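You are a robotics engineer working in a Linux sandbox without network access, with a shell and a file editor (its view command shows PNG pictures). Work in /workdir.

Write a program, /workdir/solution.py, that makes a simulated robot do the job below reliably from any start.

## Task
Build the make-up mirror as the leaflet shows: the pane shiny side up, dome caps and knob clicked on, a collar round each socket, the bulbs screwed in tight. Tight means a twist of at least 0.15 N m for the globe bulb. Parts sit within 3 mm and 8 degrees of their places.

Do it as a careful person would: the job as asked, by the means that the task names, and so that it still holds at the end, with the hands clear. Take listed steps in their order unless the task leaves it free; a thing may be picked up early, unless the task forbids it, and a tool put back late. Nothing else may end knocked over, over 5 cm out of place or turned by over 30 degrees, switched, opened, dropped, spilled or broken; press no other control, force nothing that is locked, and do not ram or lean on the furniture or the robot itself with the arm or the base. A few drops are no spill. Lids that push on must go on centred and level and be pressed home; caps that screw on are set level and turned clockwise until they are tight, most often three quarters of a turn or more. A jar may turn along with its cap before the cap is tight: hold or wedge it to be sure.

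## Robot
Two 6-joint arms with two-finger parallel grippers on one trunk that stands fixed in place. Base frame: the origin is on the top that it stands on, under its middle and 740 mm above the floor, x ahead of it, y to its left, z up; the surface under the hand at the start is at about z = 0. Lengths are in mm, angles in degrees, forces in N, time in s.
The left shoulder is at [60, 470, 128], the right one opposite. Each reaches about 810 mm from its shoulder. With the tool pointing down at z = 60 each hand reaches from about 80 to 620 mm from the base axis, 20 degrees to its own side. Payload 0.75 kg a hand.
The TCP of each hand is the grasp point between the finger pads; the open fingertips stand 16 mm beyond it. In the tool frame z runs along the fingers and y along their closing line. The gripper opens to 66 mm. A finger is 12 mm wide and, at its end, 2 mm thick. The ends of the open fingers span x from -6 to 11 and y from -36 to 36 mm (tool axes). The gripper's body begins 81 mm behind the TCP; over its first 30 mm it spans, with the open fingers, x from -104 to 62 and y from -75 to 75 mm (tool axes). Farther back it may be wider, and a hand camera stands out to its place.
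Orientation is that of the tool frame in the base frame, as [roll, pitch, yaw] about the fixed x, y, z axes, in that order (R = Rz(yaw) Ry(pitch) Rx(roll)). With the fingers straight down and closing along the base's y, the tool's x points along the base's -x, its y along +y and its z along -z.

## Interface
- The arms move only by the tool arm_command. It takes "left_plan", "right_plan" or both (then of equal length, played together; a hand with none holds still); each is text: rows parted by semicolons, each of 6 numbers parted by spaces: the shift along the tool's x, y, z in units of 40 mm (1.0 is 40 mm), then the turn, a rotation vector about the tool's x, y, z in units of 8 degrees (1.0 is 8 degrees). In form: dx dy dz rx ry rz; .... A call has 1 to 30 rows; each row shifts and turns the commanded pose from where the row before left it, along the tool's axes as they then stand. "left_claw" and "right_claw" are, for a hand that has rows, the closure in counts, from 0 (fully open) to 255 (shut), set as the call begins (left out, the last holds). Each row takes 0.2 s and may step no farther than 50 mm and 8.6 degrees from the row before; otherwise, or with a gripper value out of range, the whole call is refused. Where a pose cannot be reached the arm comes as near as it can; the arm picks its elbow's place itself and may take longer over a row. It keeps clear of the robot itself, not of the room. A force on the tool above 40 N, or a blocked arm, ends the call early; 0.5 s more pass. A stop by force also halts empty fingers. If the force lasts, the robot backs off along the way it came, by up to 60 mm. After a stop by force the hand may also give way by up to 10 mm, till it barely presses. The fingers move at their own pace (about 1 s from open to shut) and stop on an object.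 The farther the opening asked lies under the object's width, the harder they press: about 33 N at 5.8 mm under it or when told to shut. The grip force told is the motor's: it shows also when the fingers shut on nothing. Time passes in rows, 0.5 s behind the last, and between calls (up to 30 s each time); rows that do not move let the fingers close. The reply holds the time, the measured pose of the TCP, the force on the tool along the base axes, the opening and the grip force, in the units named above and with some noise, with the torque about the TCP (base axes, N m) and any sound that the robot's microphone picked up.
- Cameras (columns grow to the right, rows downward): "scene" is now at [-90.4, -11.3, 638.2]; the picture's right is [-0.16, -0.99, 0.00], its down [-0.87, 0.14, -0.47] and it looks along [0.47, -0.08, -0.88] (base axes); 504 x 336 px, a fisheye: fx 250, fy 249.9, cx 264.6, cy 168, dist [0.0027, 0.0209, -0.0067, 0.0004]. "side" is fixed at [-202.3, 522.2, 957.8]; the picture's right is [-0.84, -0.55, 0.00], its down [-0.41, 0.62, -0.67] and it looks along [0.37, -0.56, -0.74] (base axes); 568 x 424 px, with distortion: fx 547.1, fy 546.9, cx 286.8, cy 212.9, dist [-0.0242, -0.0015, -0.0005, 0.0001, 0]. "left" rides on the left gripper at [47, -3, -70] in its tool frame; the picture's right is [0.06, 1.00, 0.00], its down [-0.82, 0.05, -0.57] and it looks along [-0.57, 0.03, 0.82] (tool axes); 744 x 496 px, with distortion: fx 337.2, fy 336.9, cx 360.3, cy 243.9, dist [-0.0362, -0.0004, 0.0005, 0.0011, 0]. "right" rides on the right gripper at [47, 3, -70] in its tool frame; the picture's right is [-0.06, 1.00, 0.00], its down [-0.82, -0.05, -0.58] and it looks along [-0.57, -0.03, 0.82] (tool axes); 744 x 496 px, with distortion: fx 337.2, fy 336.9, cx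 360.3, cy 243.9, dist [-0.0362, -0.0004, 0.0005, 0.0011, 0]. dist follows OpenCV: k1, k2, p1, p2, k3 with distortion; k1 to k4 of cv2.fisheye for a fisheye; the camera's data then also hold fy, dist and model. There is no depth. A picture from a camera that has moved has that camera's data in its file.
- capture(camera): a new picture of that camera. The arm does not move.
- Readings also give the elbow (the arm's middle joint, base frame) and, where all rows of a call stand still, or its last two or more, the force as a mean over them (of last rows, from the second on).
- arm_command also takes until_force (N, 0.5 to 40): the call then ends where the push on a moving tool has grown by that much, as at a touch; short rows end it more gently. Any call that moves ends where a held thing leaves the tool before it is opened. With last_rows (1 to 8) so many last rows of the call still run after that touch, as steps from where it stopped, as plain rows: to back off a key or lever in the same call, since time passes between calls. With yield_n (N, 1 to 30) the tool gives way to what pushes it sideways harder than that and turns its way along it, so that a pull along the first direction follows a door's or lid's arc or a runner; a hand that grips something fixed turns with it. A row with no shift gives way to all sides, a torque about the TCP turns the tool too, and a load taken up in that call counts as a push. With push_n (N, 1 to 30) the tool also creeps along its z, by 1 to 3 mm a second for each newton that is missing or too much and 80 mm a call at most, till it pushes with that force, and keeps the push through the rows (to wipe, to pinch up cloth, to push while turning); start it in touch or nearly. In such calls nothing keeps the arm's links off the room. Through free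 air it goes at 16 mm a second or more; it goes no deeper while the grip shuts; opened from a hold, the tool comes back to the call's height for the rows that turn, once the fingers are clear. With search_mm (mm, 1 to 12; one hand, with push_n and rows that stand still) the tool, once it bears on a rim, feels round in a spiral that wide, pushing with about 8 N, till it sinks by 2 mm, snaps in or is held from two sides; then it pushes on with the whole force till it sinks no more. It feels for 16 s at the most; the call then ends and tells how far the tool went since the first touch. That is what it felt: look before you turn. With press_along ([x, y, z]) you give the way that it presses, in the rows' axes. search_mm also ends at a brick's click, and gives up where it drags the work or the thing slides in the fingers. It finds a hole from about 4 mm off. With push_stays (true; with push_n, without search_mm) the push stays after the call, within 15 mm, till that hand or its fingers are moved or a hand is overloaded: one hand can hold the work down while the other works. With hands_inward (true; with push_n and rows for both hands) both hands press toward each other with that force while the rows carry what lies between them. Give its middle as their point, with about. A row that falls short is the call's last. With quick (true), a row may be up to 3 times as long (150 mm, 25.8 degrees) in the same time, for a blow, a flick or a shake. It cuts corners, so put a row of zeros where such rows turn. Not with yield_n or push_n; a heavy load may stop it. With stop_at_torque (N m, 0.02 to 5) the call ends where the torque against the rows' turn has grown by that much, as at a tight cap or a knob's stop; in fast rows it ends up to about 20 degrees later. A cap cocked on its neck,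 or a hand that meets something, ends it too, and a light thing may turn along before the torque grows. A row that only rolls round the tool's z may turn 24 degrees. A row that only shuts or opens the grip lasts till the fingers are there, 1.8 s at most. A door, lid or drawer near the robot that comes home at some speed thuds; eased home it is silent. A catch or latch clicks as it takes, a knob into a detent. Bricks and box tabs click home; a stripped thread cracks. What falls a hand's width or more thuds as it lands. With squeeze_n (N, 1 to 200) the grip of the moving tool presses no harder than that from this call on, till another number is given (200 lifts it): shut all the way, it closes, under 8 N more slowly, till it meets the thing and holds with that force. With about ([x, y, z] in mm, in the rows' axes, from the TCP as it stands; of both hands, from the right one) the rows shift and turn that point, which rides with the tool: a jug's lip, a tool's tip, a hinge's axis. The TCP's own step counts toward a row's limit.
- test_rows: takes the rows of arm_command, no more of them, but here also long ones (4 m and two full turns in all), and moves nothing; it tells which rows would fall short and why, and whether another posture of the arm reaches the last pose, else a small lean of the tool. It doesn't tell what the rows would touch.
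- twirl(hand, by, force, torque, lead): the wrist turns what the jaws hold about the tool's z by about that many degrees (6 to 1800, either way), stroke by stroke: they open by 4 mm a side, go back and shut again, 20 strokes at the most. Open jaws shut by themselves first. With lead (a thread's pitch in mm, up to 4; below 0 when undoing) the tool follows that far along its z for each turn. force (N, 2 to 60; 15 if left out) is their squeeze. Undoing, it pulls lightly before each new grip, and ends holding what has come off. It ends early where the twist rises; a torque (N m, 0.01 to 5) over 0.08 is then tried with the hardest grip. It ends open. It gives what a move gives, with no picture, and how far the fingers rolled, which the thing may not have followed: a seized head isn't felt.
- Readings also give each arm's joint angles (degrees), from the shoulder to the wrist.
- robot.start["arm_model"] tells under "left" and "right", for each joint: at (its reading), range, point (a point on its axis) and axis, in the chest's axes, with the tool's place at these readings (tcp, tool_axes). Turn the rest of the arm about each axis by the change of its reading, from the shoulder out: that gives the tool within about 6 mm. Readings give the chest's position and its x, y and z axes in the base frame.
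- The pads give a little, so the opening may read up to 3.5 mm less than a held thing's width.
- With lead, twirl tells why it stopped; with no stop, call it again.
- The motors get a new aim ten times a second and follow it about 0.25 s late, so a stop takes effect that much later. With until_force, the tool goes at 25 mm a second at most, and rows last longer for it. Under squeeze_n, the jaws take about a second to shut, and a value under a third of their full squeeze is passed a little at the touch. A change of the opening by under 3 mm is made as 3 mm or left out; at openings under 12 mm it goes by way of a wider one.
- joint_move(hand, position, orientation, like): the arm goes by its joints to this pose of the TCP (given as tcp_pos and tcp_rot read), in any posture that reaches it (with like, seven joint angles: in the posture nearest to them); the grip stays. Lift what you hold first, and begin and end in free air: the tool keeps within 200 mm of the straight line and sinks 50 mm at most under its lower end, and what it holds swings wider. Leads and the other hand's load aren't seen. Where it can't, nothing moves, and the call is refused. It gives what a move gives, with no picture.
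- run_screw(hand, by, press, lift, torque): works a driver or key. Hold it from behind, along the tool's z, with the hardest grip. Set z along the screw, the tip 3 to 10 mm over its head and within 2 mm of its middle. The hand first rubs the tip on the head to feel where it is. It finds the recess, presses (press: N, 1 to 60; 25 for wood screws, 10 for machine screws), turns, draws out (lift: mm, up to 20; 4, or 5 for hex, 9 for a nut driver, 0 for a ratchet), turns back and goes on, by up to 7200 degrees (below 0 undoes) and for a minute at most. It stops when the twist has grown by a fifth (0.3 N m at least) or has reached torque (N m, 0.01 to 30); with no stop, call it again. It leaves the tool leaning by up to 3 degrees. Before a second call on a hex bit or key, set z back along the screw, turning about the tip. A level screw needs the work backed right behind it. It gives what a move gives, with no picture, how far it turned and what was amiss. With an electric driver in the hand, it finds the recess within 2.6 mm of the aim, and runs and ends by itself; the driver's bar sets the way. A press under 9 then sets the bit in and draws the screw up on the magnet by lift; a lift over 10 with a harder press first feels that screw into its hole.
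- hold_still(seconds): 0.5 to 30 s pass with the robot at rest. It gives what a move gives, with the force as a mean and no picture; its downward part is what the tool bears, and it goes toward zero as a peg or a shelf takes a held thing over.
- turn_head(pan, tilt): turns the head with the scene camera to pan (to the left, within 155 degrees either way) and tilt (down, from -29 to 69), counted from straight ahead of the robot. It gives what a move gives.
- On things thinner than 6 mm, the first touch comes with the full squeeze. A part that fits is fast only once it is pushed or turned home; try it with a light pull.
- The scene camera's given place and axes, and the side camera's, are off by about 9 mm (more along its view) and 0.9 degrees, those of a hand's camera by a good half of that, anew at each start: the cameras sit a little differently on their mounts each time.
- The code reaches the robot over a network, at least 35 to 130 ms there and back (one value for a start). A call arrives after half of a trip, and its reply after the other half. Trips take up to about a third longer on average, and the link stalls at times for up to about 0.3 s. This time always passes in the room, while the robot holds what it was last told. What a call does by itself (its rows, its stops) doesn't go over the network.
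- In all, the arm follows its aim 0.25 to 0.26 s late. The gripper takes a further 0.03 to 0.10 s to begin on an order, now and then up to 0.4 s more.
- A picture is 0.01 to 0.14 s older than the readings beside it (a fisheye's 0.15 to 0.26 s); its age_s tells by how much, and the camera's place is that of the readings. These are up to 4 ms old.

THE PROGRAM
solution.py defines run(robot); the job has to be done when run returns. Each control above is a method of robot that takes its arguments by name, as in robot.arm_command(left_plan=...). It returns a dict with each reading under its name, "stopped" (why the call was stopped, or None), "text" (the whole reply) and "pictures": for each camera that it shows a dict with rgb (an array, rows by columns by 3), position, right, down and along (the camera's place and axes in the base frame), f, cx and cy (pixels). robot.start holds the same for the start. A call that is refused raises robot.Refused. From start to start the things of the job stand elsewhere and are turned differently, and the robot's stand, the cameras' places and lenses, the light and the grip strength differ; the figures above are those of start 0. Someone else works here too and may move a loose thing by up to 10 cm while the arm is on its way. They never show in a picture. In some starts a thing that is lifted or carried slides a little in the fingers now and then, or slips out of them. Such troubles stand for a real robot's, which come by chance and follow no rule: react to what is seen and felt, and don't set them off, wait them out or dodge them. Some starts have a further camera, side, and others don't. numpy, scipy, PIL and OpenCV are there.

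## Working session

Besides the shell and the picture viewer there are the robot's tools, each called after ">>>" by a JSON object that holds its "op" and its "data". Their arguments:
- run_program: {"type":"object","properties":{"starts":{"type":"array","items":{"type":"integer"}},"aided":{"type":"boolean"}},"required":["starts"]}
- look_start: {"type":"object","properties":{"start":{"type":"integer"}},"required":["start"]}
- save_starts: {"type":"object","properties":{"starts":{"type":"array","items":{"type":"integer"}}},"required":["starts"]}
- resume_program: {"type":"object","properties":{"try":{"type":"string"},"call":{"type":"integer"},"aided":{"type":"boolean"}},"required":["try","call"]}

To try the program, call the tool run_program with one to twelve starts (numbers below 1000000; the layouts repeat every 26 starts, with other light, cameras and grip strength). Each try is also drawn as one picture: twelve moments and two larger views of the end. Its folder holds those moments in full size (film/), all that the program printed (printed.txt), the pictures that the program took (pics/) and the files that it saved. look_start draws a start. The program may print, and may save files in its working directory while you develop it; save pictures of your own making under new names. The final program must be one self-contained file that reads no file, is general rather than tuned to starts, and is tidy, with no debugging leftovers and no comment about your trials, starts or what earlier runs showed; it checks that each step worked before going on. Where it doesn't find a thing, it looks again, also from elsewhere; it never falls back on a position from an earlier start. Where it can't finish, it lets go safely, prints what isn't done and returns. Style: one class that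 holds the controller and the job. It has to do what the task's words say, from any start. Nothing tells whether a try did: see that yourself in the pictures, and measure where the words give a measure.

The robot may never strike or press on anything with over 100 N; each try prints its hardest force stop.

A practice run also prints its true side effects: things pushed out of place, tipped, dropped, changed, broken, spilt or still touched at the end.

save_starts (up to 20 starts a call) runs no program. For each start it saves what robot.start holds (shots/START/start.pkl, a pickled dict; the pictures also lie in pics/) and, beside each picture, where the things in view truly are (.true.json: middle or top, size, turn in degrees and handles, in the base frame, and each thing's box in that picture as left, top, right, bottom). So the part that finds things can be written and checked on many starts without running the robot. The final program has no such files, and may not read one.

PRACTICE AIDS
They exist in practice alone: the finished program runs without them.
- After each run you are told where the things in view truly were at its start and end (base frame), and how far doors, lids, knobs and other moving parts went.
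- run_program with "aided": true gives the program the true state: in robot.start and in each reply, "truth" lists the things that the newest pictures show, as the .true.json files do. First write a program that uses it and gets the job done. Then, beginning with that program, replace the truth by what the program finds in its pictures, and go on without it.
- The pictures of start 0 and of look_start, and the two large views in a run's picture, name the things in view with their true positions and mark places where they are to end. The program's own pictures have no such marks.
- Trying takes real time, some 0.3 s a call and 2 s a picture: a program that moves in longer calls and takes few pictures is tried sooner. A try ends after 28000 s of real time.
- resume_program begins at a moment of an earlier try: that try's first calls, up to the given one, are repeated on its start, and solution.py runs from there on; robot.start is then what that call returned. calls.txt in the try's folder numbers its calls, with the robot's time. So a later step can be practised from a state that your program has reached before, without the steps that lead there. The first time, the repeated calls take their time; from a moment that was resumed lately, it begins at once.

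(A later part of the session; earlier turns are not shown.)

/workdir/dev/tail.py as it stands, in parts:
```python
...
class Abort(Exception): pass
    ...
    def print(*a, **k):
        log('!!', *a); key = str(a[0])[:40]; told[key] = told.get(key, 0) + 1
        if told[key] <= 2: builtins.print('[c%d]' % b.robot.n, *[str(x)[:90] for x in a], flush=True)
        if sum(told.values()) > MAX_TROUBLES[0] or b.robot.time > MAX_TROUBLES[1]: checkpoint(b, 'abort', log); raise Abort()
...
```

>>> {"op": "run_program", "data": {"starts": [189,190,191,192,193,194,195,196,197,198,199,226]}}

```text
start 189: the program ran to its end; ended at 1576 s after 845 calls; force stops 0; side effects: none; picture: runs/046_start189/film.png
truly, at the start (base frame, mm): mirror frame middle [345.0, 50.0, 31.0], turned -90.0 degrees; mirror pane middle [471.0, 371.0, 33.0], turned -87.0 degrees; socket collar middle [290.0, -328.0, 8.0], turned -82.0 degrees; socket collar middle [153.0, -44.0, 8.0], turned -93.0 degrees; socket collar middle [350.0, -433.0, 8.0], turned 33.0 degrees; socket collar middle [222.0, -444.0, 8.0], turned -8.0 degrees; socket collar middle [208.0, -180.0, 8.0], turned -171.0 degrees; socket collar middle [26.0, -144.0, 8.0], turned 61.0 degrees; dome cap middle [94.0, 35.0, 8.0], turned -54.0 degrees; dome cap middle [150.0, 144.0, 8.0], turned 27.0 degrees; dome cap middle [228.0, 418.0, 8.0], turned -33.0 degrees; dome cap middle [282.0, 534.0, 8.0], turned -53.0 degrees; dimmer knob middle [354.0, 505.0, 9.0], turned 30.0 degrees; globe bulb middle [523.0, -221.0, 18.0], turned 85.0 degrees; globe bulb middle [393.0, -270.0, 48.0], turned -90.0 degrees; globe bulb middle [615.0, -262.0, 18.0], turned -171.0 degrees
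truly, at the end (base frame, mm): mirror frame middle [345.0, 50.0, 31.0], turned -90.0 degrees; mirror pane middle [363.0, 51.0, 51.0], turned -90.0 degrees; socket collar middle [265.0, -81.0, 40.0], turned -53.0 degrees; socket collar middle [265.0, 180.0, 40.0], turned -152.0 degrees; socket collar middle [426.0, -79.0, 40.0], turned 74.0 degrees; socket collar middle [345.0, 181.0, 40.0], turned -4.0 degrees; socket collar middle [345.0, -80.0, 40.0], turned 170.0 degrees; socket collar middle [425.0, 180.0, 40.0], turned 32.0 degrees; dome cap middle [434.0, -16.0, 61.0], turned 36.0 degrees; dome cap middle [434.0, 116.0, 61.0], turned 111.0 degrees; dome cap middle [292.0, -16.0, 61.0], turned 36.0 degrees; dome cap middle [292.0, 116.0, 61.0], turned -124.0 degrees; dimmer knob middle [247.0, 50.0, 44.0], turned -120.0 degrees; globe bulb middle [425.0, 180.0, 74.0], turned -170.0 degrees; globe bulb middle [265.0, -80.0, 74.0], turned -59.0 degrees; globe bulb middle [345.0, 180.0, 74.0], turned -97.0 degrees
the bulb is no longer where it was
the bulb is no longer where it was
the bulb is no longer where it was
The mirror is built.

start 190: the program ran to its end; ended at 1447 s after 795 calls; force stops 0; side effects: none; picture: runs/046_start190/film.png
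truly, at the start (base frame, mm): mirror frame middle [345.0, 150.0, 31.0], turned -90.0 degrees; mirror pane middle [394.0, 491.0, 33.0], turned -70.0 degrees; socket collar middle [298.0, -87.0, 8.0], turned 121.0 degrees; socket collar middle [282.0, -233.0, 8.0], turned 3.0 degrees; socket collar middle [289.0, -161.0, 8.0], turned 139.0 degrees; socket collar middle [132.0, -161.0, 8.0], turned -93.0 degrees; socket collar middle [329.0, -381.0, 8.0], turned -170.0 degrees; socket collar middle [259.0, -345.0, 8.0], turned -130.0 degrees; dome cap middle [158.0, 220.0, 8.0], turned 128.0 degrees; dome cap middle [156.0, 259.0, 8.0], turned -104.0 degrees; dome cap middle [188.0, 403.0, 8.0], turned -50.0 degrees; dome cap middle [242.0, 449.0, 8.0], turned -156.0 degrees; dimmer knob middle [172.0, 170.0, 9.0], turned 73.0 degrees; globe bulb middle [532.0, -133.0, 18.0], turned -91.0 degrees; globe bulb middle [135.0, 15.0, 18.0], turned 109.0 degrees; globe bulb middle [400.0, -316.0, 18.0], turned 5.0 degrees
truly, at the end (base frame, mm): mirror frame middle [343.0, 151.0, 31.0], turned -90.0 degrees; mirror pane middle [360.0, 152.0, 51.0], turned -90.0 degrees; socket collar middle [261.0, 21.0, 40.0], turned 121.0 degrees; socket collar middle [422.0, 21.0, 40.0], turned 174.0 degrees; socket collar middle [341.0, 21.0, 40.0], turned 138.0 degrees; socket collar middle [264.0, 282.0, 40.0], turned 157.0 degrees; socket collar middle [424.0, 280.0, 40.0], turned -39.0 degrees; socket collar middle [343.0, 281.0, 40.0], turned -21.0 degrees; dome cap middle [289.0, 86.0, 61.0], turned 138.0 degrees; dome cap middle [290.0, 218.0, 61.0], turned -85.0 degrees; dome cap middle [431.0, 85.0, 61.0], turned 99.0 degrees; dome cap middle [432.0, 217.0, 61.0],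 turned 174.0 degrees; dimmer knob middle [245.0, 152.0, 44.0], turned 61.0 degrees; globe bulb middle [263.0, 282.0, 74.0], turned -1.0 degrees; globe bulb middle [342.0, 21.0, 74.0], turned -114.0 degrees; globe bulb middle [343.0, 281.0, 74.0], turned -44.0 degrees
the bulb cannot be laid down here
The mirror is built.

start 191: the program ran to its end; ended at 1749 s after 927 calls; force stops 0; side effects: none; picture: runs/046_start191/film.png
truly, at the start (base frame, mm): mirror frame middle [346.0, -27.0, 31.0], turned -88.0 degrees; mirror pane middle [369.0, 302.0, 33.0], turned -79.0 degrees; socket collar middle [161.0, -153.0, 8.0], turned -11.0 degrees; socket collar middle [239.0, -293.0, 8.0], turned 127.0 degrees; socket collar middle [232.0, -508.0, 8.0], turned -91.0 degrees; socket collar middle [103.0, -217.0, 8.0], turned -122.0 degrees; socket collar middle [83.0, -334.0, 8.0], turned -155.0 degrees; socket collar middle [320.0, -502.0, 8.0], turned 50.0 degrees; dome cap middle [228.0, 296.0, 8.0], turned 85.0 degrees; dome cap middle [132.0, 132.0, 8.0], turned 131.0 degrees; dome cap middle [44.0, 122.0, 8.0], turned -154.0 degrees; dome cap middle [183.0, 98.0, 8.0], turned -102.0 degrees; dimmer knob middle [202.0, 382.0, 9.0], turned 53.0 degrees; globe bulb middle [589.0, -399.0, 18.0], turned -180.0 degrees; globe bulb middle [393.0, -370.0, 48.0], turned -90.0 degrees; globe bulb middle [417.0, -555.0, 18.0], turned -132.0 degrees
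truly, at the end (base frame, mm): mirror frame middle [346.0, -27.0, 31.0], turned -89.0 degrees; mirror pane middle [364.0, -26.0, 51.0], turned -89.0 degrees; socket collar middle [428.0, -156.0, 40.0], turned -72.0 degrees; socket collar middle [268.0, -159.0, 40.0], turned 134.0 degrees; socket collar middle [342.0, 102.0, 40.0], turned 106.0 degrees; socket collar middle [263.0, 102.0, 40.0], turned 128.0 degrees; socket collar middle [423.0, 105.0, 40.0], turned 45.0 degrees; socket collar middle [348.0, -158.0, 40.0], turned 101.0 degrees; dome cap middle [291.0, 37.0, 61.0], turned 75.0 degrees; dome cap middle [433.0, 41.0, 61.0], turned -111.0 degrees; dome cap middle [436.0, -91.0, 61.0], turned -55.0 degrees; dome cap middle [294.0, -95.0, 61.0], turned 6.0 degrees; dimmer knob middle [248.0, -30.0, 44.0], turned 144.0 degrees; globe bulb middle [428.0, -156.0, 74.0], turned 47.0 degrees; globe bulb middle [269.0, -159.0, 74.0], turned -50.0 degrees; globe bulb middle [343.0, 103.0, 74.0], turned -114.0 degrees
the left arm was stopped: stopped in row 5 (left hand): the held thing left the tool; the commanded pose is now the measured one
the knob does not enter its seat
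the knob cannot be laid down here
The mirror is built.

start 192: the program ran to its end; ended at 1339 s after 720 calls; force stops 0; side effects: none; picture: runs/046_start192/film.png
truly, at the start (base frame, mm): mirror frame middle [317.0, 181.0, 31.0], turned -90.0 degrees; mirror pane middle [467.0, 465.0, 33.0], turned -88.0 degrees; socket collar middle [311.0, -171.0, 8.0], turned -109.0 degrees; socket collar middle [138.0, -3.0, 8.0], turned -16.0 degrees; socket collar middle [175.0, -334.0, 8.0], turned -139.0 degrees; socket collar middle [291.0, -101.0, 8.0], turned 135.0 degrees; socket collar middle [500.0, -15.0, 8.0], turned 76.0 degrees; socket collar middle [141.0, -85.0, 8.0], turned 126.0 degrees; dome cap middle [98.0, 172.0, 8.0], turned -18.0 degrees; dome cap middle [504.0, 361.0, 8.0], turned -56.0 degrees; dome cap middle [461.0, 614.0, 8.0], turned 147.0 degrees; dome cap middle [382.0, 603.0, 8.0], turned 176.0 degrees; dimmer knob middle [140.0, 298.0, 9.0], turned 82.0 degrees; globe bulb middle [393.0, -96.0, 48.0], turned -90.0 degrees; globe bulb middle [269.0, -255.0, 18.0], turned -158.0 degrees; globe bulb middle [691.0, -274.0, 18.0], turned -6.0 degrees
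truly, at the end (base frame, mm): mirror frame middle [317.0, 182.0, 31.0], turned -90.0 degrees; mirror pane middle [335.0, 183.0, 51.0], turned -90.0 degrees; socket collar middle [317.0, 52.0, 40.0], turned -18.0 degrees; socket collar middle [237.0, 312.0, 40.0], turned -76.0 degrees; socket collar middle [317.0, 311.0, 40.0], turned -9.0 degrees; socket collar middle [237.0, 52.0, 40.0], turned -165.0 degrees; socket collar middle [398.0, 52.0, 40.0], turned 85.0 degrees; socket collar middle [397.0, 312.0, 40.0], turned 117.0 degrees; dome cap middle [264.0, 115.0, 61.0], turned -47.0 degrees; dome cap middle [406.0, 248.0, 61.0], turned -77.0 degrees; dome cap middle [406.0, 116.0, 61.0], turned 77.0 degrees; dome cap middle [264.0, 247.0, 61.0], turned 106.0 degrees; dimmer knob middle [219.0, 181.0, 44.0], turned 93.0 degrees; globe bulb middle [317.0, 52.0, 74.0], turned -84.0 degrees; globe bulb middle [397.0, 52.0, 74.0], turned -111.0 degrees; globe bulb middle [237.0, 51.0, 74.0], turned -93.0 degrees
The mirror is built.

start 193: the program ran to its end; ended at 1290 s after 680 calls; force stops 0; side effects: none; picture: runs/046_start193/film.png
truly, at the start (base frame, mm): mirror frame middle [298.0, 9.0, 31.0], turned -8.0 degrees; mirror pane middle [436.0, 373.0, 33.0], turned -99.0 degrees; socket collar middle [310.0, -219.0, 8.0], turned 19.0 degrees; socket collar middle [174.0, -345.0, 8.0], turned -22.0 degrees; socket collar middle [236.0, -288.0, 8.0], turned 22.0 degrees; socket collar middle [233.0, -197.0, 8.0], turned 40.0 degrees; socket collar middle [532.0, -347.0, 8.0], turned 160.0 degrees; socket collar middle [239.0, -459.0, 8.0], turned -90.0 degrees; dome cap middle [453.0, 191.0, 8.0], turned 17.0 degrees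; dome cap middle [241.0, 195.0, 8.0], turned -152.0 degrees; dome cap middle [198.0, 253.0, 8.0], turned -32.0 degrees; dome cap middle [150.0, 325.0, 8.0], turned -105.0 degrees; dimmer knob middle [295.0, 455.0, 9.0], turned 22.0 degrees; globe bulb middle [431.0, -473.0, 18.0], turned -78.0 degrees; globe bulb middle [385.0, -268.0, 48.0], turned -91.0 degrees; globe bulb middle [554.0, -436.0, 18.0], turned 52.0 degrees
truly, at the end (base frame, mm): mirror frame middle [297.0, 8.0, 31.0], turned -8.0 degrees; mirror pane middle [301.0, 26.0, 51.0], turned 172.0 degrees; socket collar middle [426.0, -10.0, 40.0], turned 29.0 degrees; socket collar middle [180.0, 107.0, 40.0], turned -94.0 degrees; socket collar middle [169.0, 26.0, 40.0], turned -58.0 degrees; socket collar middle [157.0, -52.0, 40.0], turned 21.0 degrees; socket collar middle [415.0, -89.0, 40.0], turned -169.0 degrees; socket collar middle [438.0, 69.0, 40.0], turned 120.0 degrees; dome cap middle [376.0, 87.0, 61.0], turned -3.0 degrees; dome cap middle [245.0, 106.0, 61.0], turned -162.0 degrees; dome cap middle [224.0, -35.0, 61.0], turned 58.0 degrees; dome cap middle [355.0, -54.0, 61.0], turned 95.0 degrees; dimmer knob middle [283.0, -89.0, 44.0], turned 82.0 degrees; globe bulb middle [438.0, 69.0, 74.0], turned -120.0 degrees; globe bulb middle [415.0, -90.0, 74.0], turned -75.0 degrees; globe bulb middle [180.0, 106.0, 74.0], turned -65.0 degrees
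The mirror is built.

start 194: the program ran to its end; ended at 1450 s after 762 calls; force stops 0; side effects: none; picture: runs/046_start194/film.png
truly, at the start (base frame, mm): mirror frame middle [337.0, 148.0, 31.0], turned -91.0 degrees; mirror pane middle [462.0, 492.0, 33.0], turned -93.0 degrees; socket collar middle [215.0, -182.0, 8.0], turned 159.0 degrees; socket collar middle [686.0, -235.0, 8.0], turned 117.0 degrees; socket collar middle [315.0, -168.0, 8.0], turned 105.0 degrees; socket collar middle [370.0, -350.0, 8.0], turned 3.0 degrees; socket collar middle [128.0, 33.0, 8.0], turned -120.0 degrees; socket collar middle [310.0, -110.0, 8.0], turned -101.0 degrees; dome cap middle [327.0, 466.0, 8.0], turned 37.0 degrees; dome cap middle [265.0, 477.0, 8.0], turned -94.0 degrees; dome cap middle [220.0, 539.0, 8.0], turned -11.0 degrees; dome cap middle [486.0, 359.0, 8.0], turned -60.0 degrees; dimmer knob middle [335.0, 398.0, 9.0], turned -31.0 degrees; globe bulb middle [393.0, -96.0, 48.0], turned -90.0 degrees; globe bulb middle [83.0, -268.0, 18.0], turned -167.0 degrees; globe bulb middle [266.0, -356.0, 18.0], turned 12.0 degrees
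truly, at the end (base frame, mm): mirror frame middle [337.0, 148.0, 31.0], turned -90.0 degrees; mirror pane middle [355.0, 149.0, 51.0], turned -90.0 degrees; socket collar middle [418.0, 278.0, 40.0], turned 90.0 degrees; socket collar middle [259.0, 280.0, 40.0], turned -122.0 degrees; socket collar middle [416.0, 18.0, 40.0], turned 105.0 degrees; socket collar middle [256.0, 19.0, 40.0], turned 53.0 degrees; socket collar middle [338.0, 279.0, 40.0], turned -120.0 degrees; socket collar middle [336.0, 19.0, 40.0], turned -101.0 degrees; dome cap middle [284.0, 215.0, 61.0], turned -14.0 degrees; dome cap middle [283.0, 83.0, 61.0], turned -154.0 degrees; dome cap middle [425.0, 82.0, 61.0], turned -131.0 degrees; dome cap middle [426.0, 214.0, 61.0], turned -81.0 degrees; dimmer knob middle [239.0, 149.0, 44.0], turned -101.0 degrees; globe bulb middle [416.0, 18.0, 74.0], turned -77.0 degrees; globe bulb middle [418.0, 278.0, 74.0], turned -40.0 degrees; globe bulb middle [258.0, 279.0, 74.0], turned -46.0 degrees
The mirror is built.

start 195: the program ran to its end; ended at 1396 s after 737 calls; force stops 0; side effects: none; picture: runs/046_start195/film.png
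truly, at the start (base frame, mm): mirror frame middle [302.0, 98.0, 31.0], turned 83.0 degrees; mirror pane middle [336.0, 396.0, 33.0], turned -90.0 degrees; socket collar middle [70.0, -257.0, 8.0], turned -156.0 degrees; socket collar middle [107.0, -125.0, 8.0], turned -130.0 degrees; socket collar middle [260.0, -436.0, 8.0], turned -133.0 degrees; socket collar middle [74.0, -337.0, 8.0], turned 21.0 degrees; socket collar middle [276.0, -165.0, 8.0], turned 22.0 degrees; socket collar middle [117.0, -195.0, 8.0], turned -102.0 degrees; dome cap middle [123.0, 266.0, 8.0], turned -79.0 degrees; dome cap middle [73.0, 112.0, 8.0], turned -133.0 degrees; dome cap middle [223.0, 524.0, 8.0], turned 120.0 degrees; dimmer knob middle [22.0, 340.0, 9.0], turned -4.0 degrees; globe bulb middle [591.0, -227.0, 18.0], turned 20.0 degrees; globe bulb middle [193.0, -168.0, 18.0], turned 105.0 degrees; globe bulb middle [563.0, -371.0, 18.0], turned -47.0 degrees; globe bulb middle [473.0, -182.0, 18.0], turned 84.0 degrees
truly, at the end (base frame, mm): mirror frame middle [302.0, 99.0, 31.0], turned 82.0 degrees; mirror pane middle [284.0, 102.0, 51.0], turned -98.0 degrees; socket collar middle [319.0, 227.0, 40.0], turned -25.0 degrees; socket collar middle [399.0, 217.0, 40.0], turned -123.0 degrees; socket collar middle [364.0, -41.0, 40.0], turned -73.0 degrees; socket collar middle [240.0, 237.0, 40.0], turned -44.0 degrees; socket collar middle [285.0, -31.0, 40.0], turned 53.0 degrees; socket collar middle [205.0, -20.0, 40.0], turned -143.0 degrees; dome cap middle [222.0, 176.0, 61.0], turned -50.0 degrees; dome cap middle [346.0, 26.0, 61.0], turned -32.0 degrees; dome cap middle [363.0, 157.0, 61.0], turned 90.0 degrees; dimmer knob middle [399.0, 86.0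, 44.0], turned 17.0 degrees; globe bulb middle [319.0, 228.0, 74.0], turned -123.0 degrees; globe bulb middle [240.0, 238.0, 74.0], turned -100.0 degrees; globe bulb middle [285.0, -30.0, 74.0], turned -36.0 degrees; globe bulb middle [398.0, 217.0, 74.0], turned 75.0 degrees
the right arm was stopped: stopped in row 6 (right hand): the held thing left the tool; the commanded pose is now the measured one
the right arm was stopped: stopped in row 6 (right hand): the held thing left the tool; the commanded pose is now the measured one
The mirror is built.

start 196: the program ran to its end; ended at 1428 s after 762 calls; force stops 0; side effects: none; picture: runs/046_start196/film.png
truly, at the start (base frame, mm): mirror frame middle [375.0, 165.0, 31.0], turned 99.0 degrees; mirror pane middle [507.0, 475.0, 33.0], turned -82.0 degrees; socket collar middle [315.0, -112.0, 8.0], turned 137.0 degrees; socket collar middle [551.0, -113.0, 8.0], turned 166.0 degrees; socket collar middle [162.0, -256.0, 8.0], turned -99.0 degrees; socket collar middle [432.0, -353.0, 8.0], turned 45.0 degrees; socket collar middle [149.0, -179.0, 8.0], turned -122.0 degrees; socket collar middle [177.0, -22.0, 8.0], turned 163.0 degrees; dome cap middle [319.0, 665.0, 8.0], turned -173.0 degrees; dome cap middle [117.0, 252.0, 8.0], turned -29.0 degrees; dome cap middle [108.0, 95.0, 8.0], turned 158.0 degrees; dome cap middle [297.0, 430.0, 8.0], turned 155.0 degrees; dimmer knob middle [303.0, 577.0, 9.0], turned 173.0 degrees; globe bulb middle [606.0, -251.0, 18.0], turned -89.0 degrees; globe bulb middle [230.0, -140.0, 18.0], turned -76.0 degrees; globe bulb middle [310.0, -255.0, 18.0], turned -79.0 degrees
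truly, at the end (base frame, mm): mirror frame middle [375.0, 166.0, 31.0], turned 99.0 degrees; mirror pane middle [357.0, 164.0, 51.0], turned -80.0 degrees; socket collar middle [397.0, 38.0, 40.0], turned 7.0 degrees; socket collar middle [275.0, 281.0, 40.0], turned -85.0 degrees; socket collar middle [354.0, 294.0, 40.0], turned -7.0 degrees; socket collar middle [317.0, 24.0, 40.0], turned 96.0 degrees; socket collar middle [433.0, 307.0, 40.0], turned -142.0 degrees; socket collar middle [475.0, 50.0, 40.0], turned -117.0 degrees; dome cap middle [416.0, 240.0, 61.0], turned 117.0 degrees; dome cap middle [298.0, 86.0, 61.0], turned -8.0 degrees; dome cap middle [438.0, 110.0, 61.0], turned -103.0 degrees; dome cap middle [276.0, 216.0, 61.0], turned 116.0 degrees; dimmer knob middle [471.0, 182.0, 44.0], turned 23.0 degrees; globe bulb middle [432.0, 307.0, 74.0], turned -49.0 degrees; globe bulb middle [274.0, 281.0, 74.0], turned -52.0 degrees; globe bulb middle [475.0, 51.0, 74.0], turned -121.0 degrees
The mirror is built.

start 197: the program ran to its end; ended at 1326 s after 733 calls; force stops 0; side effects: none; picture: runs/046_start197/film.png
truly, at the start (base frame, mm): mirror frame middle [292.0, 30.0, 31.0], turned 178.0 degrees; mirror pane middle [431.0, 407.0, 33.0], turned -67.0 degrees; socket collar middle [290.0, -316.0, 8.0], turned -72.0 degrees; socket collar middle [652.0, -247.0, 8.0], turned -86.0 degrees; socket collar middle [147.0, -327.0, 8.0], turned -170.0 degrees; socket collar middle [242.0, -180.0, 8.0], turned 169.0 degrees; socket collar middle [323.0, -169.0, 8.0], turned 111.0 degrees; socket collar middle [558.0, -324.0, 8.0], turned 119.0 degrees; dome cap middle [457.0, 225.0, 8.0], turned -50.0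 degrees; dome cap middle [153.0, 277.0, 8.0], turned 2.0 degrees; dome cap middle [313.0, 236.0, 8.0], turned -167.0 degrees; dimmer knob middle [75.0, 149.0, 9.0], turned -95.0 degrees; globe bulb middle [138.0, -173.0, 18.0], turned 23.0 degrees; globe bulb middle [393.0, -270.0, 48.0], turned -90.0 degrees; globe bulb middle [288.0, -469.0, 18.0], turned -52.0 degrees; globe bulb middle [548.0, -257.0, 18.0], turned 87.0 degrees
truly, at the end (base frame, mm): mirror frame middle [291.0, 30.0, 31.0], turned 178.0 degrees; mirror pane middle [291.0, 13.0, 51.0], turned 178.0 degrees; socket collar middle [162.0, 35.0, 40.0], turned -93.0 degrees; socket collar middle [424.0, 107.0, 40.0], turned -66.0 degrees; socket collar middle [164.0, 115.0, 40.0], turned 80.0 degrees; socket collar middle [159.0, -46.0, 40.0], turned 128.0 degrees; socket collar middle [419.0, -53.0, 40.0], turned 111.0 degrees; socket collar middle [421.0, 26.0, 40.0], turned -111.0 degrees; dome cap middle [354.0, -61.0, 61.0], turned 52.0 degrees; dome cap middle [359.0, 81.0, 61.0], turned -70.0 degrees; dome cap middle [222.0, -56.0, 61.0], turned 112.0 degrees; dome cap middle [227.0, 85.0, 61.0], turned 174.0 degrees; dimmer knob middle [294.0, 128.0, 44.0], turned -46.0 degrees; globe bulb middle [424.0, 106.0, 74.0], turned -115.0 degrees; globe bulb middle [158.0, -45.0, 74.0], turned -78.0 degrees; globe bulb middle [161.0, 35.0, 74.0], turned -51.0 degrees
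The mirror is built.

start 198: the program ran to its end; ended at 1422 s after 780 calls; force stops 0; side effects: none; picture: runs/046_start198/film.png
truly, at the start (base frame, mm): mirror frame middle [380.0, 166.0, 31.0], turned -93.0 degrees; mirror pane middle [441.0, 489.0, 33.0], turned -85.0 degrees; socket collar middle [263.0, -78.0, 8.0], turned 168.0 degrees; socket collar middle [56.0, -244.0, 8.0], turned -129.0 degrees; socket collar middle [242.0, -337.0, 8.0], turned -179.0 degrees; socket collar middle [439.0, -315.0, 8.0], turned -40.0 degrees; socket collar middle [157.0, -36.0, 8.0], turned 124.0 degrees; socket collar middle [255.0, -224.0, 8.0], turned -82.0 degrees; dome cap middle [92.0, 221.0, 8.0], turned 82.0 degrees; dome cap middle [150.0, 570.0, 8.0], turned -179.0 degrees; dome cap middle [154.0, 200.0, 8.0], turned -145.0 degrees; dimmer knob middle [137.0, 312.0, 9.0], turned 133.0 degrees; globe bulb middle [349.0, -355.0, 18.0], turned -16.0 degrees; globe bulb middle [592.0, -97.0, 18.0], turned 90.0 degrees; globe bulb middle [321.0, -210.0, 18.0], turned -99.0 degrees; globe bulb middle [585.0, -233.0, 18.0], turned 81.0 degrees
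truly, at the end (base frame, mm): mirror frame middle [379.0, 167.0, 31.0], turned -93.0 degrees; mirror pane middle [397.0, 166.0, 51.0], turned -93.0 degrees; socket collar middle [372.0, 36.0, 40.0], turned -161.0 degrees; socket collar middle [306.0, 300.0, 40.0], turned -158.0 degrees; socket collar middle [465.0, 292.0, 40.0], turned -130.0 degrees; socket collar middle [292.0, 41.0, 40.0], turned 81.0 degrees; socket collar middle [452.0, 32.0, 40.0], turned -166.0 degrees; socket collar middle [385.0, 296.0, 40.0], turned -50.0 degrees; dome cap middle [471.0, 228.0, 61.0], turned 116.0 degrees; dome cap middle [464.0, 96.0, 61.0], turned -90.0 degrees; dome cap middle [329.0, 235.0, 61.0], turned -144.0 degrees; dimmer knob middle [281.0, 171.0, 44.0], turned 142.0 degrees; globe bulb middle [385.0, 296.0, 74.0], turned -44.0 degrees; globe bulb middle [305.0, 300.0, 74.0], turned -51.0 degrees; globe bulb middle [372.0, 37.0, 74.0], turned -121.0 degrees; globe bulb middle [292.0, 41.0, 74.0], turned -113.0 degrees
the dome cap is no longer where it was
The mirror is built.

start 199: the program ran to its end; ended at 1374 s after 726 calls; force stops 0; side effects: none; picture: runs/046_start199/film.png
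truly, at the start (base frame, mm): mirror frame middle [338.0, 16.0, 31.0], turned -90.0 degrees; mirror pane middle [383.0, 312.0, 33.0], turned -91.0 degrees; socket collar middle [429.0, -504.0, 8.0], turned -123.0 degrees; socket collar middle [238.0, -347.0, 8.0], turned -74.0 degrees; socket collar middle [201.0, -444.0, 8.0], turned 105.0 degrees; socket collar middle [156.0, -284.0, 8.0], turned -143.0 degrees; socket collar middle [126.0, -201.0, 8.0], turned 23.0 degrees; socket collar middle [264.0, -268.0, 8.0], turned 159.0 degrees; dome cap middle [131.0, 269.0, 8.0], turned 37.0 degrees; dome cap middle [259.0, 370.0, 8.0], turned 57.0 degrees; dome cap middle [126.0, 7.0, 8.0], turned -104.0 degrees; dome cap middle [159.0, 132.0, 8.0], turned 144.0 degrees; dimmer knob middle [187.0, 460.0, 9.0], turned 24.0 degrees; globe bulb middle [552.0, -346.0, 18.0], turned 163.0 degrees; globe bulb middle [393.0, -320.0, 48.0], turned -90.0 degrees; globe bulb middle [303.0, -497.0, 18.0], turned -50.0 degrees
truly, at the end (base frame, mm): mirror frame middle [339.0, 17.0, 31.0], turned -90.0 degrees; mirror pane middle [357.0, 18.0, 51.0], turned -90.0 degrees; socket collar middle [419.0, -112.0, 40.0], turned -63.0 degrees; socket collar middle [259.0, -113.0, 40.0], turned -44.0 degrees; socket collar middle [339.0, 147.0, 40.0], turned 5.0 degrees; socket collar middle [339.0, -113.0, 40.0], turned -134.0 degrees; socket collar middle [259.0, 147.0, 40.0], turned -107.0 degrees; socket collar middle [418.0, 146.0, 40.0], turned -103.0 degrees; dome cap middle [427.0, 83.0, 61.0], turned 78.0 degrees; dome cap middle [428.0, -49.0, 61.0], turned -14.0 degrees; dome cap middle [286.0, -49.0, 61.0], turned -155.0 degrees; dimmer knob middle [241.0, 17.0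, 44.0], turned 24.0 degrees; globe bulb middle [418.0, 147.0, 74.0], turned -140.0 degrees; globe bulb middle [259.0, -113.0, 74.0], turned -33.0 degrees; globe bulb middle [339.0, -113.0, 74.0], turned -116.0 degrees; globe bulb middle [419.0, -113.0, 74.0], turned 42.0 degrees
The mirror is built.

start 226: the program ran to its end; ended at 1468 s after 756 calls; force stops 0; side effects: none; picture: runs/046_start226/film.png
truly, at the start (base frame, mm): mirror frame middle [320.0, 17.0, 31.0], turned -86.0 degrees; mirror pane middle [426.0, 322.0, 33.0], turned -98.0 degrees; socket collar middle [274.0, -241.0, 8.0], turned -168.0 degrees; socket collar middle [127.0, -321.0, 8.0], turned -85.0 degrees; socket collar middle [421.0, -534.0, 8.0], turned -86.0 degrees; socket collar middle [194.0, -440.0, 8.0], turned 46.0 degrees; socket collar middle [-26.0, -342.0, 8.0], turned 135.0 degrees; socket collar middle [218.0, -218.0, 8.0], turned -19.0 degrees; dome cap middle [167.0, 254.0, 8.0], turned -86.0 degrees; dome cap middle [237.0, 234.0, 8.0], turned 70.0 degrees; dome cap middle [250.0, 358.0, 8.0], turned -163.0 degrees; dome cap middle [439.0, 419.0, 8.0], turned -160.0 degrees; dimmer knob middle [89.0, 68.0, 9.0], turned 44.0 degrees; globe bulb middle [0.0, -132.0, 18.0], turned -123.0 degrees; globe bulb middle [201.0, -332.0, 18.0], turned 178.0 degrees; globe bulb middle [315.0, -519.0, 18.0], turned 81.0 degrees
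truly, at the end (base frame, mm): mirror frame middle [320.0, 17.0, 31.0], turned -86.0 degrees; mirror pane middle [338.0, 19.0, 51.0], turned -86.0 degrees; socket collar middle [409.0, -107.0, 40.0], turned 172.0 degrees; socket collar middle [231.0, 141.0, 40.0], turned 175.0 degrees; socket collar middle [329.0, -112.0, 40.0], turned -25.0 degrees; socket collar middle [310.0, 147.0, 40.0], turned -63.0 degrees; socket collar middle [391.0, 153.0, 40.0], turned 14.0 degrees; socket collar middle [249.0, -118.0, 40.0], turned -19.0 degrees; dome cap middle [404.0, 89.0, 61.0], turned -76.0 degrees; dome cap middle [262.0, 79.0, 61.0], turned 60.0 degrees; dome cap middle [271.0, -53.0, 61.0], turned 146.0 degrees; dome cap middle [413.0, -43.0, 61.0], turned -49.0 degrees; dimmer knob middle [222.0, 10.0, 44.0], turned 33.0 degrees; globe bulb middle [390.0, 152.0, 74.0], turned 57.0 degrees; globe bulb middle [409.0, -107.0, 74.0], turned -121.0 degrees; globe bulb middle [311.0, 146.0, 74.0], turned -103.0 degrees
the right camera cannot be brought to look at [ -22. -334.    8.]
The mirror is built.
```

```bash
cd /workdir; python dev/ends.py 046; python -c "
from PIL import Image; print(Image.open('tmp/ends.png').size)"; cat dev/ends.py
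```

```text
(1440, 1260)
import sys,glob
from PIL import Image, ImageDraw
runs=sorted(glob.glob('/workdir/runs/%s_*'%sys.argv[1]))
tiles=[]
for r in runs:
    f=sorted(glob.glob(r+'/film/*.png'))[-1]
    im=Image.open(f).convert('RGB'); w,h=im.size
    t=im.crop((int(w*.22),int(h*.2),int(w*.78),int(h*.75))).resize((480,315),Image.LANCZOS)
    ImageDraw.Draw(t).text((4,4),r.split('/')[-1],fill=(255,0,0)); tiles.append(t)
S=Image.new('RGB',(480*3,315*((len(tiles)+2)//3)))
for i,t in enumerate(tiles): S.paste(t,(480*(i%3),315*(i//3)))
S.save('/workdir/tmp/ends.png')
```

View /workdir/tmp/ends.png

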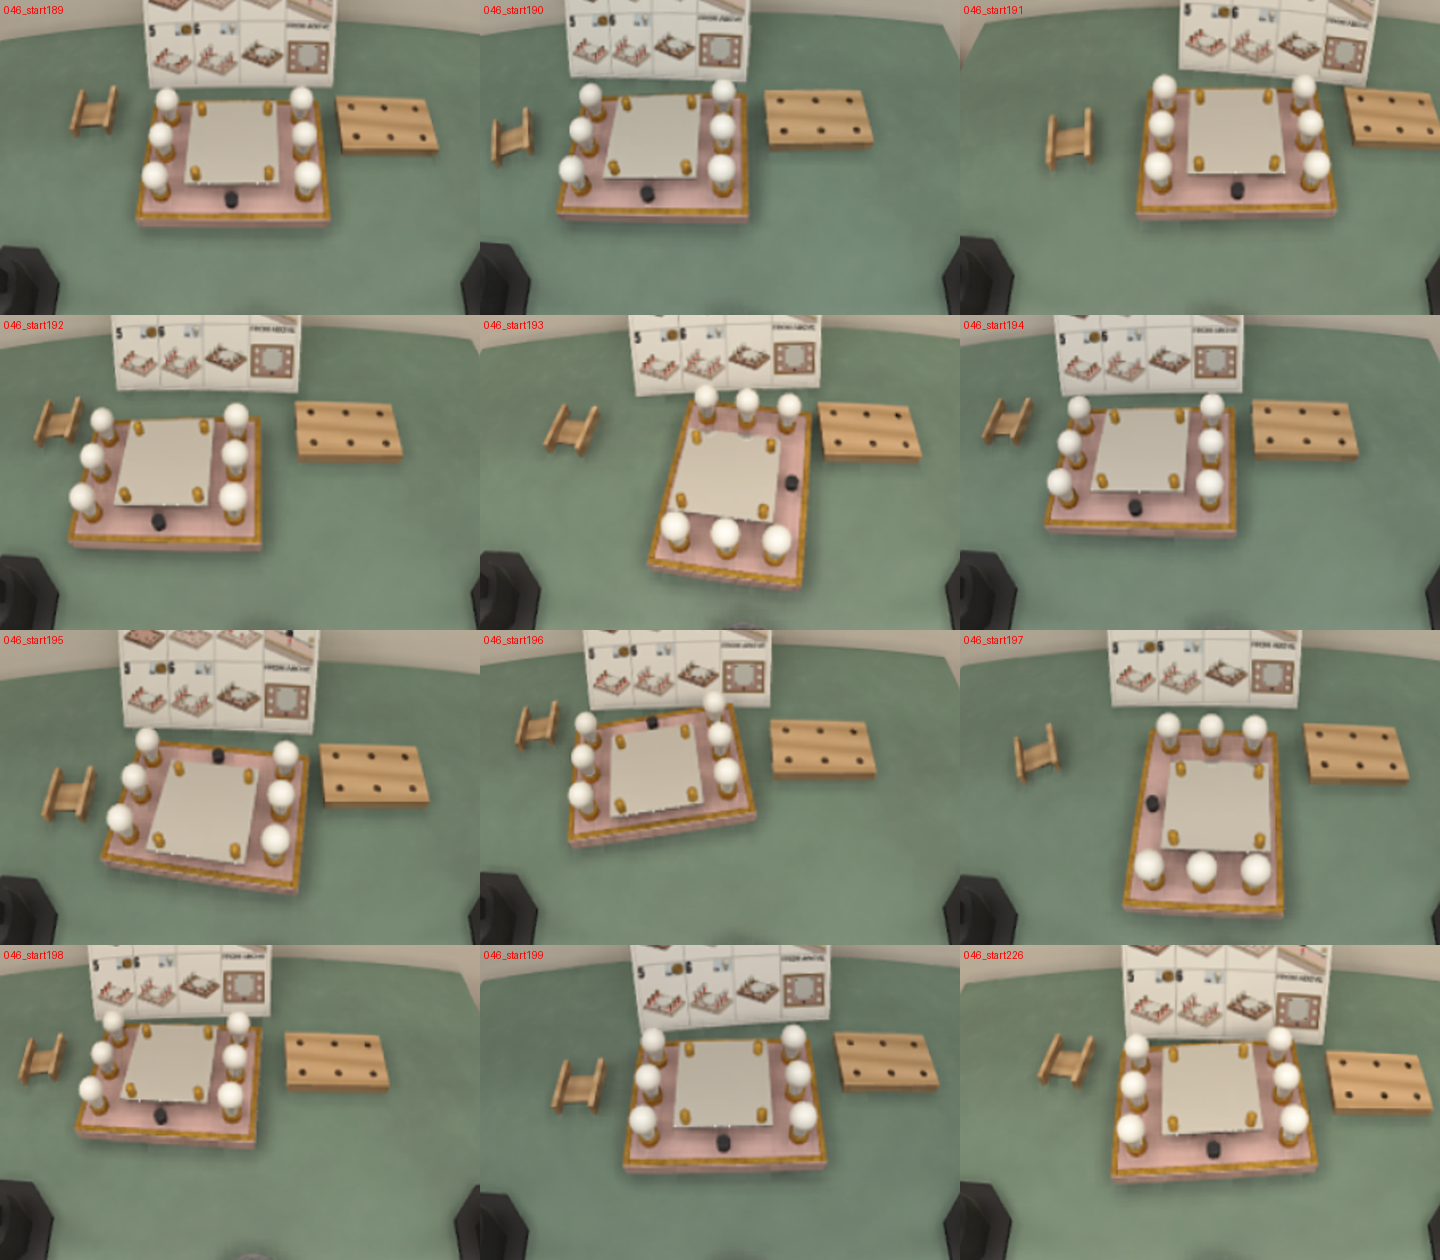

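```bash
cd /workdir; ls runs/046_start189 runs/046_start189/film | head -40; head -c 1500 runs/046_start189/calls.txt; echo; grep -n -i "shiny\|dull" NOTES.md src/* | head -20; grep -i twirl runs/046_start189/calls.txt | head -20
```

```text
runs/046_start189:
calls.txt
film
film.png
pics
printed.txt
solution.py

runs/046_start189/film:
00_0s.png
01_50s.png
02_105s.png
03_152s.png
04_237s.png
05_368s.png
06_569s.png
07_745s.png
08_920s.png
09_1076s.png
10_1325s.png
11_1576s.png
1 3.6 s arm_command
2 6.6 s arm_command
3 7.8 s turn_head
4 7.8 s capture
5 11.9 s arm_command
6 12.0 s capture
7 16.4 s arm_command
8 16.4 s capture
9 19.2 s arm_command
10 19.3 s capture
11 22.1 s arm_command
12 22.1 s capture
13 25.5 s arm_command
14 25.5 s capture
15 28.3 s arm_command
16 28.4 s capture
17 34.5 s arm_command
18 34.6 s capture
19 37.0 s arm_command
20 37.1 s capture
21 39.4 s arm_command
22 39.5 s capture
23 42.1 s arm_command
24 42.2 s capture
25 45.7 s arm_command
26 45.8 s capture
27 49.6 s arm_command
28 49.7 s capture
29 53.9 s arm_command
30 54.0 s capture
31 58.9 s arm_command
32 59.0 s capture
33 61.8 s arm_command
34 65.8 s arm_command
35 65.8 s capture
36 71.0 s arm_command
37 71.1 s capture
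38 73.8 s arm_command
39 73.9 s capture
40 76.6 s arm_command
41 76.7 s capture
42 81.1 s arm_command
43 81.2 s capture
44 82.9 s arm_command
45 83.0 s capture
46 86.6 s arm_command
47 86.7 s capture
48 91.4 s arm_command
49 91.5 s capture
50 94.1 s arm_command
51 94.2 s capture
52 96.8 s arm_command
53 99.8 s arm_command
54 99.8 s capture
55 105.1 s arm_command
56 105.2 s capture
57 107.2 s arm_command
58 109.2 s arm_command
59 111.2 s arm_command
60 112.8 s arm_command
61 119.2 s arm_command
62 122.8 s arm_command
63 122.8 s capture
64 124.8 s arm_command
65 126.3 s arm_command
66 127.9 s arm_command
67 129.5 s arm_command
68 131.1 s arm_command
69 131.2 s capture
70 133.2 s arm_command
71 134.8 s arm_command
72 136.4 s arm_command
73 138.0 s arm_command
74
```

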